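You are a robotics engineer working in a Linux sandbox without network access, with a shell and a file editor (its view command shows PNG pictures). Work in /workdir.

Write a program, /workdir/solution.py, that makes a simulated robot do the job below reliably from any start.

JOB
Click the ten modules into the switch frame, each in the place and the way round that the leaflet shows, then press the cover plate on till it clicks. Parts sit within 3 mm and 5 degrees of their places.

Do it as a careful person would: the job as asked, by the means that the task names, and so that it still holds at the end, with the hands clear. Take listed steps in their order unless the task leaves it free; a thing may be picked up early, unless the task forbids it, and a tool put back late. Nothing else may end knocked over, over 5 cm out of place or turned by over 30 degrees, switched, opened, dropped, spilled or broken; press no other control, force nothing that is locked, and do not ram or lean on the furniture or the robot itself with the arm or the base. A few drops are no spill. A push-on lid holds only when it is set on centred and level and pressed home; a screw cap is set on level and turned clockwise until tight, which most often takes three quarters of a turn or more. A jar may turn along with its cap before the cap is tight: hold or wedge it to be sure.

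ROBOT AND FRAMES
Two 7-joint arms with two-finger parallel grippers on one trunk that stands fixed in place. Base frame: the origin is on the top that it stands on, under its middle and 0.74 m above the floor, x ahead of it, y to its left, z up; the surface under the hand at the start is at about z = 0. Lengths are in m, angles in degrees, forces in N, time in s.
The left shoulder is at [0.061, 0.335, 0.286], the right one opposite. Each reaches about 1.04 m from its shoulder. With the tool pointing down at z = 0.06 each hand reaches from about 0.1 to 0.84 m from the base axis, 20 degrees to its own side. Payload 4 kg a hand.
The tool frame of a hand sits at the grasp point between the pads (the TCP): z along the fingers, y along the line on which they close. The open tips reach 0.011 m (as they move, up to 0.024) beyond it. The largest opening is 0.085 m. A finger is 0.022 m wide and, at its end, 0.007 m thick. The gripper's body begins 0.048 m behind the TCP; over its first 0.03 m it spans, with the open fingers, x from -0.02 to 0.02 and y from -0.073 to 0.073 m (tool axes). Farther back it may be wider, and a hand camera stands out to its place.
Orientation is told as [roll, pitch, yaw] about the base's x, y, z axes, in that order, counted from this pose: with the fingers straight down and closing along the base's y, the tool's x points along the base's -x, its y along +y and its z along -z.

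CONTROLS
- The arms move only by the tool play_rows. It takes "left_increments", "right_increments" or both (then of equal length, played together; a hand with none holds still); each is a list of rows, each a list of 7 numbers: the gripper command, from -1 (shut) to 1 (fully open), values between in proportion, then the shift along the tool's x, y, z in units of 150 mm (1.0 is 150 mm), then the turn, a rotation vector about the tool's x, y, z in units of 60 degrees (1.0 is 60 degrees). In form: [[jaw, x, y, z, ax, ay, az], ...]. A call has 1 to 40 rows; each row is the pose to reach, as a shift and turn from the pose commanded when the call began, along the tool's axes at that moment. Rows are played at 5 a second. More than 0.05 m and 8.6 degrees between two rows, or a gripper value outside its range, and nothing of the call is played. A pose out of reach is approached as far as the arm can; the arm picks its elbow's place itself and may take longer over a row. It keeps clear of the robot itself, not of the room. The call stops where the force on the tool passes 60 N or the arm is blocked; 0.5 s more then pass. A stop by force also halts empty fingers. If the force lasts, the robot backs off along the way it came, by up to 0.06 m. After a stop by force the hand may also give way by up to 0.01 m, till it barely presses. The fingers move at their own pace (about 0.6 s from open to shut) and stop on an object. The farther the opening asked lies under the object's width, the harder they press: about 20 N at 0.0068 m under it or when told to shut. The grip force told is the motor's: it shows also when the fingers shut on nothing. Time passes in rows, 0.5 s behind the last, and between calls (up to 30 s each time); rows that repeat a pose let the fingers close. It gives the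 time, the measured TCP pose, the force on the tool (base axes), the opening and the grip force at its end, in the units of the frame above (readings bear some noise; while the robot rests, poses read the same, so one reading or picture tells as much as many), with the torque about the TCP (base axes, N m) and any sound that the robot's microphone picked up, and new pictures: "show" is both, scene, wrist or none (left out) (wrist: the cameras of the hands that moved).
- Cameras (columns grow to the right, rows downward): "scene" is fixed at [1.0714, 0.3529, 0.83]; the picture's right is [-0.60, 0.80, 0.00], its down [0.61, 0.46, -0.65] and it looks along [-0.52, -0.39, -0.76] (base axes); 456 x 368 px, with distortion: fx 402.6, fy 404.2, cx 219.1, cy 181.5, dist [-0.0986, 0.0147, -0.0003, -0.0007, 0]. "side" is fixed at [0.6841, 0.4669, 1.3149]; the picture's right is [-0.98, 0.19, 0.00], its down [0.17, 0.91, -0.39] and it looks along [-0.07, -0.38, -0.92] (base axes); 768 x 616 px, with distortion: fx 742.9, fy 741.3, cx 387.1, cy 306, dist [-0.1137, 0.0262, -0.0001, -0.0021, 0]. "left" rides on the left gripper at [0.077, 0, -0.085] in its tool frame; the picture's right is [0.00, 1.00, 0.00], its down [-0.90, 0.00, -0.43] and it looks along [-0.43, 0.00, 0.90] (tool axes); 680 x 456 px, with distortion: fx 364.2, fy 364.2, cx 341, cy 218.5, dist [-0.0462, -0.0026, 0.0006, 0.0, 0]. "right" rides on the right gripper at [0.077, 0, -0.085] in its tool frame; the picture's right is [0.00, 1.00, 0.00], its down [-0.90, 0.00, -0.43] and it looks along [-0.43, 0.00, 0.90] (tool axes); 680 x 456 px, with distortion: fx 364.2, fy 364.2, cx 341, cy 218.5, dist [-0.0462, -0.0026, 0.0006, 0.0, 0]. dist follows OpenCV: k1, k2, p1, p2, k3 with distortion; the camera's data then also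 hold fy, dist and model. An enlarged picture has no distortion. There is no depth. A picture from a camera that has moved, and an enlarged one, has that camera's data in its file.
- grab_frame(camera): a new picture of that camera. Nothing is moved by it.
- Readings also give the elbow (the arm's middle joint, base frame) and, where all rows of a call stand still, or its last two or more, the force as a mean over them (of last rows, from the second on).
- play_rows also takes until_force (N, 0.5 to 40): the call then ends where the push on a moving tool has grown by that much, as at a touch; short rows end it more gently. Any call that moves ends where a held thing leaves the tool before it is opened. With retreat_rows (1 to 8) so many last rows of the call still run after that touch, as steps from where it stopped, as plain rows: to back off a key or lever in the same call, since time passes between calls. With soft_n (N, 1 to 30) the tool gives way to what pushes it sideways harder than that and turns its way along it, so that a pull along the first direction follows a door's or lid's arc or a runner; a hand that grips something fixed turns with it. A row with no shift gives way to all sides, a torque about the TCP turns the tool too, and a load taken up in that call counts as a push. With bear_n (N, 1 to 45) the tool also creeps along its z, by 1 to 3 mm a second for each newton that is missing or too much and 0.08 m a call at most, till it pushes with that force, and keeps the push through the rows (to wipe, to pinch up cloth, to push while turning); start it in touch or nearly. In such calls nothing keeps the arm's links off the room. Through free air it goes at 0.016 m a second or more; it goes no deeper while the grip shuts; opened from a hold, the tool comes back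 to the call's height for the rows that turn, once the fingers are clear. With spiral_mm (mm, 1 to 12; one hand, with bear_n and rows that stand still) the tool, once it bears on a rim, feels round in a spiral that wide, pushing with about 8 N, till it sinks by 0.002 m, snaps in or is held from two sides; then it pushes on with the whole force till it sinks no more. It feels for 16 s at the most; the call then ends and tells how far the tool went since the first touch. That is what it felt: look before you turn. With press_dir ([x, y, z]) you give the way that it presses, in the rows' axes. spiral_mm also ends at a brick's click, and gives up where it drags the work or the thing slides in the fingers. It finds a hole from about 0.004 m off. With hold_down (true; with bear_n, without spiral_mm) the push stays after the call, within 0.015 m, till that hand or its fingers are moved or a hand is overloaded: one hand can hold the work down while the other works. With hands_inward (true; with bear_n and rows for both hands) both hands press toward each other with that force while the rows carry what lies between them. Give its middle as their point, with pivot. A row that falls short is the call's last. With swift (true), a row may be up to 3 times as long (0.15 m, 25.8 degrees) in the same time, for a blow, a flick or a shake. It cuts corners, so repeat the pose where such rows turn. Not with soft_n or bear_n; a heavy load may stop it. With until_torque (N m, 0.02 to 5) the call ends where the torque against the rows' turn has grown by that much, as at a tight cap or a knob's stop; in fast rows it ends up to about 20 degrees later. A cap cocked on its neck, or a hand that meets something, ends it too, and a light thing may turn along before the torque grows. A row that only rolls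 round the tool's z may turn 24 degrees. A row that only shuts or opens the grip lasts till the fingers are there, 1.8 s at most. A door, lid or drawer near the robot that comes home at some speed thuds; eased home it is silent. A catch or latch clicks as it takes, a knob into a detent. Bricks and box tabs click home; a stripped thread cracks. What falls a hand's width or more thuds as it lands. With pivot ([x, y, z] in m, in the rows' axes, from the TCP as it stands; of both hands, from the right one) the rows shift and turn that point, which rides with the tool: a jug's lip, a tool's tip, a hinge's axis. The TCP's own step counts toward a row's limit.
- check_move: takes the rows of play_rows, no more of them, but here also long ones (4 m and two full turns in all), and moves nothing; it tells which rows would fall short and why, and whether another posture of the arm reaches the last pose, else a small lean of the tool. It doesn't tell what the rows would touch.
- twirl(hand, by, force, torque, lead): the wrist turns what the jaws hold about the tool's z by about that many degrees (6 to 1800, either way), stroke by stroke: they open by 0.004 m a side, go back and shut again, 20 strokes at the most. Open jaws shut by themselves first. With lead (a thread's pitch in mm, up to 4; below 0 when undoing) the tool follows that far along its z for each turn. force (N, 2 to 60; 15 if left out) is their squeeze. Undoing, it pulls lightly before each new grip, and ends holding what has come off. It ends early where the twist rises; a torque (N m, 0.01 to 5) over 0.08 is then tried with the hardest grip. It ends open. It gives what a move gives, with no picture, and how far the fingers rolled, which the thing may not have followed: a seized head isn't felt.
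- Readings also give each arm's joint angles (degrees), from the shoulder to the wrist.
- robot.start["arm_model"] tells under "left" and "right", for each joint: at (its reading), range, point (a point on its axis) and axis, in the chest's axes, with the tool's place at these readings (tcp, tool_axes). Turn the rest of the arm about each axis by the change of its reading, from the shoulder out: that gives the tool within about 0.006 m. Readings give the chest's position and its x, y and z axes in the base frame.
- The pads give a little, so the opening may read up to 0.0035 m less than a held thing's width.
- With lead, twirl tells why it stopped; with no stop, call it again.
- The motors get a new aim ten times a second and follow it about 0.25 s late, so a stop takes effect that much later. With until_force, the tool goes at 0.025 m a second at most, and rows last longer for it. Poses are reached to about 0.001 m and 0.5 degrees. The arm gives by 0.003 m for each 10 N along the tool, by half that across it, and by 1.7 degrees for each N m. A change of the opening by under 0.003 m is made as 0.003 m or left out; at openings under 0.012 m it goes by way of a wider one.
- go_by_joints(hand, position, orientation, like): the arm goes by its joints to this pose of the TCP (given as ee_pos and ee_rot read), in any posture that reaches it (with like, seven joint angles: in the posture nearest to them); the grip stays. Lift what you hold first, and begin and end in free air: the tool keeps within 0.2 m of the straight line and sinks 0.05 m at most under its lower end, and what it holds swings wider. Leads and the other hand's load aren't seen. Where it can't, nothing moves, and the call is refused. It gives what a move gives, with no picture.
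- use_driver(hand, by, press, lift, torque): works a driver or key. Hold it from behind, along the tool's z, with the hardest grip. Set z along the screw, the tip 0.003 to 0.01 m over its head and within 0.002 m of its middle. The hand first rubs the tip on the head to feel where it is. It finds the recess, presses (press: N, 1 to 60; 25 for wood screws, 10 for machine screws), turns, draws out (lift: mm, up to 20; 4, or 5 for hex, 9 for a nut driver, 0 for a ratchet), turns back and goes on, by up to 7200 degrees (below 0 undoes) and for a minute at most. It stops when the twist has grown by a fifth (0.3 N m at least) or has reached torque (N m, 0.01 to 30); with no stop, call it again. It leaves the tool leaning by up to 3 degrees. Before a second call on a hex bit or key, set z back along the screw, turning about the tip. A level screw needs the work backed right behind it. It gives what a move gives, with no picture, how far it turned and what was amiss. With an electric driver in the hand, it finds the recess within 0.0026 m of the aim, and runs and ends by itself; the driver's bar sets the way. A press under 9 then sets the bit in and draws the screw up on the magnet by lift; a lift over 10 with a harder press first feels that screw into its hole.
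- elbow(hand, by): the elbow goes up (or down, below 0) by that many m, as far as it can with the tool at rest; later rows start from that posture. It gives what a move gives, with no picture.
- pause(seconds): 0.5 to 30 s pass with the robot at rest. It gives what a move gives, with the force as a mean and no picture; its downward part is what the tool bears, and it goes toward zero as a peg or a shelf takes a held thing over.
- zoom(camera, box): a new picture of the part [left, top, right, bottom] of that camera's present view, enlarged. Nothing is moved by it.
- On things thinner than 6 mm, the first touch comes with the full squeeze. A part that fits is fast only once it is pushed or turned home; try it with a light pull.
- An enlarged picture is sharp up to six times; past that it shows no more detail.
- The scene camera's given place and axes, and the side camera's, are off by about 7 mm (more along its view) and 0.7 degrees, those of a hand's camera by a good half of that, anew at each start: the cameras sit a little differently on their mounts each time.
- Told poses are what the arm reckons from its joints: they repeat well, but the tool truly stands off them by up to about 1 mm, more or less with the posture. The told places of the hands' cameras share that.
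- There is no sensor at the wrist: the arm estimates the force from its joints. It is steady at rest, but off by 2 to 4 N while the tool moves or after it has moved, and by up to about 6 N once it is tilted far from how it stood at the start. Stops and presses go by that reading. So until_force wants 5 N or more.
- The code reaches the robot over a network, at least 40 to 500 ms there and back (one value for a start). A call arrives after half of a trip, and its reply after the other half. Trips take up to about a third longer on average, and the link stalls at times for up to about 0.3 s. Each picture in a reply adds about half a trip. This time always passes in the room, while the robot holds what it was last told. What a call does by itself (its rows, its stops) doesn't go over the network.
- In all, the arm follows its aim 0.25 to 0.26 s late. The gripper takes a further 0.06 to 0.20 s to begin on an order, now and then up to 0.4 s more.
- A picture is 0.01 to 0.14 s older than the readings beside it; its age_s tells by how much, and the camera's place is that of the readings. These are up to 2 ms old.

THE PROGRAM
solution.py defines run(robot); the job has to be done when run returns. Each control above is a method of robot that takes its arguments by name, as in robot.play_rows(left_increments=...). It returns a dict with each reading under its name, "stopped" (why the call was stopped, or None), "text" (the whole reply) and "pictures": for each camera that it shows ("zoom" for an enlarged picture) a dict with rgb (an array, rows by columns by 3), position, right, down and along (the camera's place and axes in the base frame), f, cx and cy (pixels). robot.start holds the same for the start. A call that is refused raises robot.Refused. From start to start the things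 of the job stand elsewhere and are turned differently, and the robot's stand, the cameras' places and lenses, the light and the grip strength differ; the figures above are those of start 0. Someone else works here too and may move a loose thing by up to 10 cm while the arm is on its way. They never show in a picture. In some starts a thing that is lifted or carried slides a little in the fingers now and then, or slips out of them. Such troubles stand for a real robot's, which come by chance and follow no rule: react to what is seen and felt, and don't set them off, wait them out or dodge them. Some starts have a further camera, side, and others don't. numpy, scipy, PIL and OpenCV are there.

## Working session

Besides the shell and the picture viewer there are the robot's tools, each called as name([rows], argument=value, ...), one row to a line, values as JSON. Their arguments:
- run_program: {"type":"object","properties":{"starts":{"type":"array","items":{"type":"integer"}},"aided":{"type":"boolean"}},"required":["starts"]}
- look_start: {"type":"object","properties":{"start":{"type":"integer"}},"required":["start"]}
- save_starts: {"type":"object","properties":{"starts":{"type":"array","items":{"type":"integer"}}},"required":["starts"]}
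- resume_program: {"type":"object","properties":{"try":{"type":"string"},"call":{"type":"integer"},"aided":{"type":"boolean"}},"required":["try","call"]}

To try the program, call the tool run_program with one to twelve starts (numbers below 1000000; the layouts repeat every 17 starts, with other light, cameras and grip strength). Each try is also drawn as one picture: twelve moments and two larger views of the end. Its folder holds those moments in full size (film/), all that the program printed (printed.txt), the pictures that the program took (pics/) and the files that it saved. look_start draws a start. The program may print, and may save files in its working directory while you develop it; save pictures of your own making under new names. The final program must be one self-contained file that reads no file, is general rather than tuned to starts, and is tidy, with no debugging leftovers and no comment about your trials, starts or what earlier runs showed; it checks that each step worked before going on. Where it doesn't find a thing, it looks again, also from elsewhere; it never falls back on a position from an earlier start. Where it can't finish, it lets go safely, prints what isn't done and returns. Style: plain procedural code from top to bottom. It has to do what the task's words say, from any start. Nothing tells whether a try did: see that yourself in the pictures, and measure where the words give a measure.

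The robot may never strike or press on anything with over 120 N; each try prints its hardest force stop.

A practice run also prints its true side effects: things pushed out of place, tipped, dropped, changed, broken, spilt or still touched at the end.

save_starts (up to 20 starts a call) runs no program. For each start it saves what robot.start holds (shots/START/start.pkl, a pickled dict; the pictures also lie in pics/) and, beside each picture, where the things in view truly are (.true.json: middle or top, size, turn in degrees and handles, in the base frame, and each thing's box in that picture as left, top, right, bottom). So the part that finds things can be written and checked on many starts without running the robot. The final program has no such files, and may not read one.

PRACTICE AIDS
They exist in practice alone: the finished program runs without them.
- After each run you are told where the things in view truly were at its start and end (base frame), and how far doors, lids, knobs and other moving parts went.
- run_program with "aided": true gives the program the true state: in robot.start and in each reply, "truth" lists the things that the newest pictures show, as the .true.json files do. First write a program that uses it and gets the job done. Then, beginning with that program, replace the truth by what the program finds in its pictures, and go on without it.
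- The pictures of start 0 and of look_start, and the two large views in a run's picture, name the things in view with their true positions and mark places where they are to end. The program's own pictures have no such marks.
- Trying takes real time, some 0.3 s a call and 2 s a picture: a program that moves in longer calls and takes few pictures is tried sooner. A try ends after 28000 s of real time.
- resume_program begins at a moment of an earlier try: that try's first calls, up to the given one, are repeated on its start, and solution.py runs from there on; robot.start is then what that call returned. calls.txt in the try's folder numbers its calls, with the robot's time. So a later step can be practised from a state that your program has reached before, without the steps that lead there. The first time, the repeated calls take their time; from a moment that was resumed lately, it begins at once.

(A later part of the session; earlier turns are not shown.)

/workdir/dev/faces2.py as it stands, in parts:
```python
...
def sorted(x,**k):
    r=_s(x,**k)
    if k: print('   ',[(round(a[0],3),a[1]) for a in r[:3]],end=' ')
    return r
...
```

```bash
cd /workdir; grep -E " cal |flat" runs/029_start31337/log.txt | head -14 | cut -c1-170; sed -n '418,462p' runs/029_start31337/log.txt | cut -c1-190; echo ...;  sed -n '1236,1268p' runs/029_start31337/log.txt | cut -c1-190
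```

```text
[5 17s] flat True (617.6 22.6 47.3 | -0.2 0.5) 0.94
[7 20s] flat True (617.1 21.3 48.2 | -0.1 0.5) 1.0
[9 25s] flat True (619.4 23.4 48.1 | -0.2 0.4) 0.96
[11 37s] flat True (620.9 21.3 47.9 | -0.1 0.1) 0.95
[13 42s] flat True (619.6 19.5 48.2 | -0.1 0.4) 0.94
[13 42s] cal left (619.1 21.4 48.4 | -0.1 0.0) [-2.37 -0.47 -0.01] [-0.32  0.14 -0.04]
[16 50s] flat True (612.9 22.5 55.8 | 0.1 0.2) 0.93
[18 61s] flat True (603.5 21.1 57.2 | 0.2 0.5) 0.75
[20 66s] flat True (612.6 16.5 53.9 | 0.1 0.2) 0.98
[22 78s] flat True (617.6 29.0 55.5 | 0.2 0.4) 0.96
[24 83s] flat True (623.7 25.6 57.3 | 0.2 0.2) 0.98
[24 83s] cal right (617.3 23.6 48.4 | 0.8 0.0) [-4.47 -0.09  9.96] [ 0.07  0.66 -0.33]
[28 96s] flat True (864.3 -90.4 24.4 | 10.5 1.2) 0.85
[429 884s]  slide {'rest': 1} [-1.1 -0.  -0.7] z 80.6 F [0.3, 1.9, -1.5] gap 0.0596
[430 887s]  slide {'step': 0.005, 'until_force': 10} [0.5 0.  0.9] z 47.2 F [1.0, 2.0, -0.4] gap 0.0591
[431 889s]  slide {'gap': 0, 'rest': 0} False z 47.4 F [0.8, 2.0, -0.4] gap 0.0448
[432 890s]  slide {'step': 0.012, 'rest': 0} [-0.5  0.4 -0.2] z 107.2 F [-0.5, 2.3, -2.0] gap 0.0448
[432 890s]  vias 1
[434 895s]  travel right (584.2 -12.2 132.9 | 1.0 0.2) q [ 28.  50.  -6.  62.   5.  68. -34.] dq 0.2
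[435 897s]  slide {} [-0.2 -0.1  0.9] z 111.8 F [1.1, 0.5, -2.1] gap 0.0448
[436 898s]  slide {} [ 0.7  0.2 -0.5] z 110.4 F [1.6, 0.4, -1.2] gap 0.0448
[437 899s]  slide {} [-0.3 -0.6 -0.4] z 110.5 F [2.7, 2.0, 0.3] gap 0.0448
[438 899s] held: slip [ 0.5  0.6 -0.1] [ 0.3 -0.9 -0.5] True like 0.81 sup 0.76 gap 0.0448 144
[439 899s] frame seen True [ 1.   1.6 -0.5] 0.5 sup 0.82 of 226
[440 904s]  slide {} [-0.2  0.4 -0.3] z 110.0 F [1.2, 1.1, -0.9] gap 0.0448
[441 905s]  slide {} [-0.3  0.6  0.8] z 111.1 F [1.0, 0.2, -1.1] gap 0.0448
[442 906s]  slide {} [ 0.5 -0.7 -0. ] z 110.3 F [0.1, 1.7, -1.9] gap 0.0448
[443 908s] play_rows stopped in row 6 (right hand): the force on the tool changed by as much as was asked; the  []
[443 908s]  slide {'step': 0.005, 'until_force': 10} [ 1.   0.1 21.5] z 95.3 F [0.5, 1.5, 0.7] gap 0.0448
[444 910s]  slide {'step': 0.012, 'rest': 1} [-0.8 -0.7  0.2] z 112.0 F [0.0, 1.4, -2.5] gap 0.0448
[445 911s]  slide {} [ 0.2  0.4 -0.1] z 110.7 F [0.6, 2.7, -0.4] gap 0.0448
[446 911s] held: slip [-0.   0.6 -0.8] [ 0.2  0.4 -0.2] True like 0.83 sup 0.81 gap 0.0448 144
[447 911s] frame seen True [ 0.8  1.2 -0.5] 0.4 sup 0.82 of 228
[448 916s]  slide {} [-0.2 -0.  -0.1] z 109.4 F [0.0, 2.3, -1.7] gap 0.0448
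[449 918s] play_rows stopped in row 6 (right hand): the force on the tool changed by as much as was asked; the  []
[449 918s]  slide {'step': 0.005, 'until_force': 10} [-0.   0.3 22.5] z 95.5 F [1.6, 1.5, -0.1] gap 0.0448
[450 919s]  slide {'step': 0.012, 'rest': 1} [-0.2 -0.2 -0.3] z 110.7 F [1.1, 1.4, -1.3] gap 0.0448
[451 920s]  slide {} [ 0.3 -0.4 -0.2] z 109.8 F [0.7, 2.1, -2.8] gap 0.0448
[452 922s]  slide {} [-0.3  0.7 -0.2] z 109.8 F [1.0, 2.2, -2.7] gap 0.0448
[453 923s]  slide {} [ 0.3 -0.3  0.4] z 110.4 F [0.4, 2.4, -2.0] gap 0.0448
[454 923s] held: slip [-0.1 -0.1  0.5] [-0.   0.  -0.1] True like 0.83 sup 0.81 gap 0.0448 144
[455 923s] frame seen True [ 1.   1.2 -0.4] 0.5 sup 0.83 of 228
[456 927s]  slide {} [-0.4 -0.8  0. ] z 110.2 F [0.5, 2.8, -0.8] gap 0.0448
[457 929s]  slide {} [0.  0.8 0.1] z 110.3 F [0.1, 1.4, -1.3] gap 0.0448
[458 930s]  slide {} [ 0.5 -0.2 -0.2] z 110.0 F [0.0, 2.1, -0.4] gap 0.0448
[459 932s] play_rows stopped in row 7 (right hand): the force on the tool changed by as much as was asked; the  []
[459 932s]  slide {'step': 0.005, 'until_force': 10} [ 0.3  0.3 21.5] z 95.2 F [0.5, 1.4, 0.0] gap 0.0448
[460 933s]  slide {'step': 0.012, 'rest': 1} [ 0.4  0.1 -0.2] z 111.5 F [1.0, 0.3, -1.2] gap 0.0448
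[460 933s] next_step SETBACK the module does not enter its slot
[461 935s]  slide {'step': 0.012, 'rest': 1} [-0.5 -0.2 -0.2] z 130.5 F [1.0, 1.1, -2.3] gap 0.0448
[462 935s] held: slip [-0.1 -0.  -0.4] [ 0.2  0.8 -0.2] True like 0.84 sup 0.82 gap 0.0448 144
[462 935s]  vias 1
[464 941s]  travel right (589.0 -142.3 105.8 | -30.7 0.7) q [ 23.  45.   7.  77.  -5.  59. -47.] dq 0.2
[465 941s] held: slip [0.1 0.2 0.1] [ 0.  -1.1  0.1] True like 0.84 sup 0.84 gap 0.0448 144
[466 946s]  slide {'rest': 1} [-0.  -0.2  0.9] z 91.8 F [0.7, 2.6, -1.0] gap 0.0448
[467 949s]  slide {'step': 0.005, 'until_force': 8} [ 0.9 -0.2  2. ] z 46.9 F [-0.6, 0.3, 3.9] gap 0.0448
[468 951s]  slide {'gap': 0.0598, 'rest': 0} False z 44.1 F [-0.1, 0.3, -1.1] gap 0.0596
[469 953s]  slide {'step': 0.012, 'rest': 1} [ 0.3 -0.2  0.4] z 104.5 F [1.9, 2.6, -1.3] gap 0.0596
...
[1147 1985s] play_rows stopped in row 6 (left hand): the force on the tool changed by as much as was asked; the c []
[1147 1985s]  slide {'step': 0.005, 'until_force': 10} [ 0.2 -0.1 22.7] z 95.0 F [-0.8, 1.4, 0.2] gap 0.0445
[1148 1986s]  slide {'step': 0.012, 'rest': 1} [-0.9  0.3 -0.3] z 110.0 F [0.1, -0.5, -2.4] gap 0.0445
[1149 1988s]  slide {} [0.3 0.2 0.4] z 110.9 F [0.1, 0.3, -2.1] gap 0.0445
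[1150 1989s]  slide {} [ 0.3  0.1 -0.8] z 109.7 F [-0.1, 0.3, -1.3] gap 0.0445
[1151 1990s]  slide {} [ 0.1 -0.1  0.6] z 111.1 F [-0.3, 0.0, 0.1] gap 0.0445
[1152 1990s] held: slip [ 0.2  0.2 -0. ] [ 0.  -0.2  0.1] True like 1.00 sup 1.00 gap 0.0445 9
[1153 1990s] frame seen True [ 0.3  0.4 -0.9] 0.8 sup 0.71 of 242
[1154 1993s]  slide {} [-0.2 -0.4  0.1] z 109.2 F [-0.8, 1.2, -1.5] gap 0.0445
[1155 1994s]  slide {} [ 0.1  0.2 -0.4] z 108.7 F [0.6, 0.4, -1.8] gap 0.0445
[1156 1996s] play_rows stopped in row 6 (left hand): the force on the tool changed by as much as was asked; the c []
[1156 1996s]  slide {'step': 0.005, 'until_force': 10} [ 0.1  0.6 22.3] z 94.9 F [-0.7, 0.6, 0.4] gap 0.0445
[1157 1997s]  slide {'step': 0.012, 'rest': 1} [-0.3 -0.3  0.2] z 110.8 F [-0.3, -0.7, -2.0] gap 0.0445
[1158 1998s]  slide {} [ 0.  -0.3 -0.1] z 110.4 F [0.9, 1.3, -1.6] gap 0.0445
[1159 2000s]  slide {} [0.8 0.1 0.2] z 110.7 F [-0.1, 0.3, -1.3] gap 0.0445
[1160 2001s]  slide {} [-0.7  0.4  0. ] z 110.5 F [1.8, 1.1, -1.0] gap 0.0445
[1161 2001s] held: slip [-0.   0.1  0.1] [ 0.1 -0.1 -0. ] True like 0.99 sup 1.00 gap 0.0445 9
[1162 2001s] frame seen True [ 0.2  0.5 -0.6] 0.8 sup 0.72 of 239
[1163 2003s]  slide {} [ 0.3 -0.2  0. ] z 109.5 F [0.6, -1.0, 0.0] gap 0.0445
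[1164 2005s] play_rows stopped in row 6 (left hand): the force on the tool changed by as much as was asked; the c []
[1164 2005s]  slide {'step': 0.005, 'until_force': 10} [ 0.6 -0.2 22. ] z 95.0 F [-0.5, 0.2, 0.9] gap 0.0445
[1165 2007s]  slide {'step': 0.012, 'rest': 1} [-1.  -0.4 -0.2] z 110.8 F [0.4, -0.2, -1.9] gap 0.0445
[1165 2007s] next_step SETBACK the module does not enter its slot
[1166 2008s]  slide {'step': 0.012, 'rest': 1} [ 0.5  0.8 -0.4] z 130.3 F [0.5, 0.1, 0.6] gap 0.0445
[1167 2008s] held: slip [-0.3 -0.3 -0.3] [-0.   0.1 -0. ] True like 0.97 sup 0.99 gap 0.0445 9
[1167 2008s]  vias 1
[1169 2012s] go_by_joints stopped (left hand): the held thing left the tool; the commanded pose is now the measured  []
[1169 2012s]  travel left (647.7 292.5 105.9 | 30.3 0.5) q [  7.  48.   7.  71.  -6.  61. -30.] dq 0.4
[1169 2012s] recovered None
[1170 2014s] go_by_joints None ['heard: thud']
[1170 2014s]  travel left (604.6 275.7 345.2 | 19.9 18.4) q [ 18.  21.  11.  77.   5.  67. -30.] dq 2.0
[1172 2017s]  travel left (402.8 -28.2 307.2 | -40.1 18.4) q [ 35.  14. -16.  94.   9.  55. -14.] dq 1.0
[1173 2017s] module near [ 0.439 -0.058] None judged [(-0.15, 0.54), (-0.22, 0.52), (-0.24, 0.52)]
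```

```bash
cd /workdir; grep -h " cal " runs/02[1279]*/log.txt | awk '{$1="";$2="";print}' | cut -c1-110 | paste - - | head -44; ls runs/029_start31337/pics | sort | head -40 | tr '\n' ' '; cat runs/029_start31337/pics/$(ls runs/029_start31337/pics | sort | grep zoom.json | head -1); python3 - <<'EOF'
import cv2, numpy as np, glob
fs=sorted(glob.glob('/workdir/runs/029_start31337/v0[0-2]*_flat.jpg'))[5:10]+sorted(glob.glob('/workdir/runs/029_start31337/v438*'))
print(fs)
ims=[cv2.resize(cv2.imread(f),(600,402)) for f in fs]
cv2.imwrite('/workdir/view/cal.png',np.vstack([np.hstack(ims[:3]),np.hstack(ims[3:])]))
EOF
```

```text
  cal left (619.6 23.0 48.4 | -0.2 0.0) [-3.29 2.62 -4.34] [-0.22 0.15 0.15]	  cal right (620.4 22.0 48.4 | -0.1 0.0) [ 1.53 2.29 -0.84] [ 0.51 -0.08 0.22]
  cal left (620.4 21.9 48.4 | 0.3 0.0) [-0.22 2.18 0.01] [-0.36 -0.03 -0.23]	  cal right (620.4 22.5 48.4 | -0.2 0.0) [-0.85 2.89 -4.11] [ 0.31 0.03 -0.14]
  cal right (619.5 22.1 48.4 | 0.2 0.0) [-1.78 1.32 1.23] [ 0.16 -0.05 0.15]	  cal left (620.7 22.3 48.4 | -0.0 0.0) [ 3.7 -2.12 5.21] [-0.27 0.06 0.31]
  cal left (421.5 21.6 48.4 | -0.1 0.0) [4.06 0.25 6.63] [-0.13 -0.05 0.2 ]	  cal right (419.4 23.1 48.4 | -0.1 0.0) [ 1.82 -1.6 -6.57] [-0.39 0.12 0.19]
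  cal left (619.8 22.7 48.4 | -0.2 0.0) [-2.01 0.68 5.37] [-0.05 -0.32 0.39]	  cal right (619.8 22.4 48.4 | -0.0 0.0) [3.81 0.17 2.68] [-0.13 -0.15 -0.18]
  cal left (619.8 20.9 48.4 | -0.2 0.0) [ 3.13 -2.26 -8.05] [ 0.03 -0.27 -0.08]	  cal right (620.3 21.5 48.3 | -0.1 0.0) [-0.55 0.04 -2.34] [-0.43 0.31 0.12]
  cal left (620.0 21.6 48.4 | 0.1 0.0) [-0.42 3.68 0.11] [0.03 0.35 0.22]	  cal right (619.6 21.7 48.4 | -0.2 0.0) [ 1.01 -1.02 -2.4 ] [-0.21 0.61 -0.14]
  cal left (619.7 22.5 48.3 | -0.4 0.0) [-0.5 -0.09 -0.78] [ 0.06 0.09 -0.25]	  cal right (618.7 21.7 48.4 | 0.3 0.0) [-0.45 -0.97 3.51] [0.05 0.6 0.38]
  cal left (351.7 242.5 48.4 | 44.8 0.0) [ 4.28 -1.19 -0.04] [ 0.4 -0.07 0.2 ]	  cal right (351.8 242.7 48.4 | 44.7 0.0) [-2.48 -0.05 3.51] [-0.2 0.28 -0.19]
  cal left (352.6 242.3 48.4 | 45.0 0.0) [-5.41 0. -5.84] [ 0.07 -0.05 0.39]	  cal right (352.2 241.1 48.3 | 44.6 0.0) [-1.11 -1.41 -8.8 ] [-0.05 -0.41 -0.06]
  cal left (619.7 22.7 48.4 | -0.1 0.0) [0.98 1.7 1.8 ] [-0.06 -0.24 -0.14]	  cal right (620.1 22.1 48.4 | -0.0 0.0) [ 0.74 2.46 -0.1 ] [0.24 0.26 0.27]
  cal left (620.5 22.6 48.4 | -0.0 0.0) [-2.46 0.49 0.39] [-0.45 0.02 0.07]	  cal right (619.6 21.7 48.4 | -0.0 0.0) [2.58 3.5 3.63] [ 0. 0.01 -0.1 ]
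  cal left (619.4 22.9 48.4 | -0.1 0.0) [-3.57 2.45 -4.23] [-0.25 0.2 0.11]	  cal right (620.4 22.1 48.4 | -0.2 0.0) [ 2.02 2.21 -0.93] [ 0.5 -0.16 0.28]
  cal left (620.3 22.0 48.4 | 0.1 0.0) [-0.1 3.05 -0.12] [-0.17 -0.08 -0.08]	  cal right (620.4 22.4 48.4 | -0.3 0.0) [-0.68 3.3 -4.01] [ 0.4 0. -0.11]
  cal left (619.8 20.9 48.4 | -0.1 0.0) [ 3.37 -1.89 -8. ] [ 0.11 -0.31 -0.17]	  cal right (620.3 21.7 48.4 | 0.1 0.0) [-1.02 0.27 -2.36] [-0.4 0.4 0.04]
  cal left (352.7 242.3 48.4 | 45.1 0.0) [-5.88 0.35 -5.82] [0.13 0.04 0.32]	  cal right (352.4 241.1 48.3 | 44.7 0.0) [-1.05 -0.96 -8.79] [ 0.03 -0.38 -0.18]
  cal left (620.5 22.2 48.4 | 0.1 0.0) [-0.93 0.02 -3.08] [-0.15 -0.17 0.37]	  cal right (620.0 22.4 48.4 | -0.0 0.0) [-0.67 0.29 2.93] [-0.04 -0.13 0.08]
  cal left (619.9 22.2 48.4 | 0.0 0.0) [ 2.28 -1.25 -0.2 ] [ 0.15 0.21 -0.04]	  cal right (620.0 22.0 48.4 | -0.2 0.0) [2.8 0.2 4. ] [-0.34 0.13 0.15]
  cal left (620.5 21.9 48.4 | 0.2 0.0) [-1.58 -0.87 -1.9 ] [-0.11 0.08 0.39]	  cal right (620.1 21.9 48.4 | -0.1 0.0) [-2.1 -2.51 -2.03] [ 0.46 -0.15 0.14]
  cal left (620.0 21.9 48.4 | -0.1 0.0) [-2.21 1.59 0.99] [ 0.18 0.34 -0.19]	  cal right (619.9 22.9 48.4 | 0.1 0.0) [-4.26 -1.33 5.04] [-0.09 -0.56 0.33]
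  cal left (620.9 22.9 48.4 | -0.2 0.0) [-0.71 -3.53 4.77] [0.07 0.02 0.5 ]	  cal right (619.4 22.5 48.4 | 0.1 0.0) [1.26 3.7 0.86] [ 0.3 -0. 0.09]
  cal right (619.5 21.9 48.4 | 0.0 0.0) [ 0.19 -1.1 -1.25] [-0.02 0.04 -0.31]	  cal left (620.5 21.8 48.4 | 0.0 0.0) [-2.62 1.15 0.27] [-0.37 -0.04 0.15]
  cal left (620.0 22.8 48.4 | 0.1 0.0) [-0.24 3.41 0.18] [ 0.04 -0.23 0.17]	  cal right (620.9 22.0 48.4 | 0.1 0.0) [-2.32 2.91 2.13] [-0.23 0.36 -0.33]
  cal left (619.7 24.0 48.4 | -0.2 0.0) [-0.13 0.9 -0.48] [-0.55 0.19 0.25]	  cal right (620.3 21.8 48.3 | -0.3 0.0) [-4.85 -2.39 2.01] [0.36 0.14 0.48]
  cal left (620.4 22.8 48.4 | -0.2 0.0) [-1.45 4.24 2.64] [ 0.12 -0.22 -0.22]	  cal right (619.6 22.2 48.4 | -0.3 0.0) [ -3.26 2.97 -13.02] [ 0.2 -0.07 0.42]
  cal right (620.4 22.3 48.4 | 0.1 0.0) [-0.37 1.07 4.22] [ 0.27 -0.3 0.32]	  cal left (618.8 22.2 48.4 | -0.8 0.0) [2.7 1.65 2.45] [-0.24 -0.16 0.33]
  cal left (620.9 21.2 48.4 | 0.0 0.0) [ 2.37 5.66 -9.42] [ 0.18 0.02 -0.36]	  cal right (620.1 21.7 48.4 | 0.3 0.0) [-0.07 2.8 -0.19] [-0.49 0.83 -0.21]
  cal left (620.6 22.6 48.4 | 0.1 0.0) [0.72 4.66 1.2 ] [-0.17 0.06 -0.22]	  cal right (619.7 21.9 48.4 | 0.0 0.0) [ 0.22 -1.11 -4.11] [-0.15 0.21 -0.23]
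  cal left (619.9 22.1 48.4 | 0.1 0.0) [ 2.4 -0.21 6.75] [ 0.13 0.23 -0.08]	  cal right (620.3 21.9 48.4 | -0.2 0.0) [-0.08 2.36 0.68] [ 0.54 -0.08 0.14]
  cal left (419.6 22.7 48.4 | 0.3 0.0) [ 2.3 -0.35 2.35] [-0.2 0.29 -0.08]	  cal right (420.1 22.2 48.4 | 0.3 0.0) [ 3.61 -0.2 -2.75] [ 0.03 -0.32 0.45]
  cal left (619.8 22.2 48.4 | 0.1 0.0) [1.58 0.41 0.5 ] [-0.1 0.12 0.06]	  cal right (620.4 22.0 48.4 | 0.1 0.0) [-0.09 1.59 2.16] [0.06 0.1 0.25]
  cal left (619.2 22.3 48.4 | -0.0 0.0) [ 1.04 -0.51 -5.59] [-0.08 0.31 0.23]	  cal right (620.8 22.7 48.3 | -0.1 0.0) [-1.79 5.3 -9.35] [ 0.77 -0.39 0.4 ]
  cal left (352.3 241.7 48.4 | 45.0 0.0) [ 0.84 -4.47 -0.69] [ 0.19 0.53 -0.08]	  cal right (351.9 240.8 48.4 | 45.0 0.0) [ 6.22 -0.33 0.67] [-0.08 0.22 -0.07]
  cal left (620.2 21.9 48.4 | -0.3 0.0) [ 2.51 -1.12 0.96] [0.16 0.11 0.08]	  cal right (619.4 20.9 48.3 | -0.1 0.0) [-1.38 1.81 3.06] [ 0.28 -0.27 -0.01]
  cal left (619.1 21.4 48.4 | -0.1 0.0) [-2.37 -0.47 -0.01] [-0.32 0.14 -0.04]	  cal right (617.3 23.6 48.4 | 0.8 0.0) [-4.47 -0.09 9.96] [ 0.07 0.66 -0.33]
  cal right (620.0 21.9 48.4 | -0.2 0.0) [2.46 4.27 4.27] [-0.3 0.09 0.29]	  cal left (619.0 22.2 48.3 | 0.3 0.0) [ 0.98 -1.38 -4.46] [-0.33 0.12 -0.23]
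  cal left (351.9 242.3 48.4 | 44.6 0.0) [-2.65 0.74 -0.43] [ 0.39 0.11 -0.07]	  cal right (353.5 242.4 48.3 | 44.9 0.0) [0.54 3.93 7.69] [ 0.37 -0.14 -0.23]
  cal left (618.5 21.8 48.4 | 0.1 0.0) [-1.52 2.27 -0.99] [-0.03 -0.2 0.01]	  cal right (619.8 21.8 48.4 | -0.2 0.0) [-1.09 1.29 0.83] [ 0.05 -0.03 -0.08]
  cal left (619.9 20.8 48.4 | -0.1 0.0) [ 0.54 5.7 -3.7 ] [-0.24 0.01 0.26]	  cal right (620.5 21.4 48.3 | -0.0 0.0) [-2.46 -0.89 -6.96] [ 0.06 -0.34 0.24]
  cal left (620.3 21.7 48.4 | -0.1 0.0) [-1.49 1.95 3.2 ] [ 0.02 -0.09 -0.05]	  cal right (619.9 22.1 48.4 | -0.2 0.0) [-3.16 5.08 -4.35] [ 0.27 -0.04 -0. ]
000_left.json 000_left.png 000_right.json 000_right.png 000_scene.json 000_scene.png 000_side.json 000_side.png 005_left.json 005_left.png 008_zoom.json 008_zoom.png 010_zoom.json 010_zoom.png 013_zoom.json 013_zoom.png 016_zoom.json 016_zoom.png 018_zoom.json 018_zoom.png 022_zoom.json 022_zoom.png 025_zoom.json 025_zoom.png 028_zoom.json 028_zoom.png 031_zoom.json 031_zoom.png 034_zoom.json 034_zoom.png 036_right.json 036_right.png 039_zoom.json 039_zoom.png 041_zoom.json 041_zoom.png 044_zoom.json 044_zoom.png 046_zoom.json 046_zoom.png {"position": [0.4615, -0.01, 0.372], "right": [-0.1899, 0.9819, -0.001], "down": [0.8246, 0.16, 0.5426], "along": [0.5328, 0.1021, -0.84], "f": 670.5, "cx": 339.9, "cy": 311.7, "age_s": 0.034}['/workdir/runs/029_start31337/v016_7_flat.jpg', '/workdir/runs/029_start31337/v018_8_flat.jpg', '/workdir/runs/029_start31337/v020_9_flat.jpg', '/workdir/runs/029_start31337/v022_10_flat.jpg', '/workdir/runs/029_start31337/v024_11_flat.jpg', '/workdir/runs/029_start31337/v438_107_held.jpg']
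```

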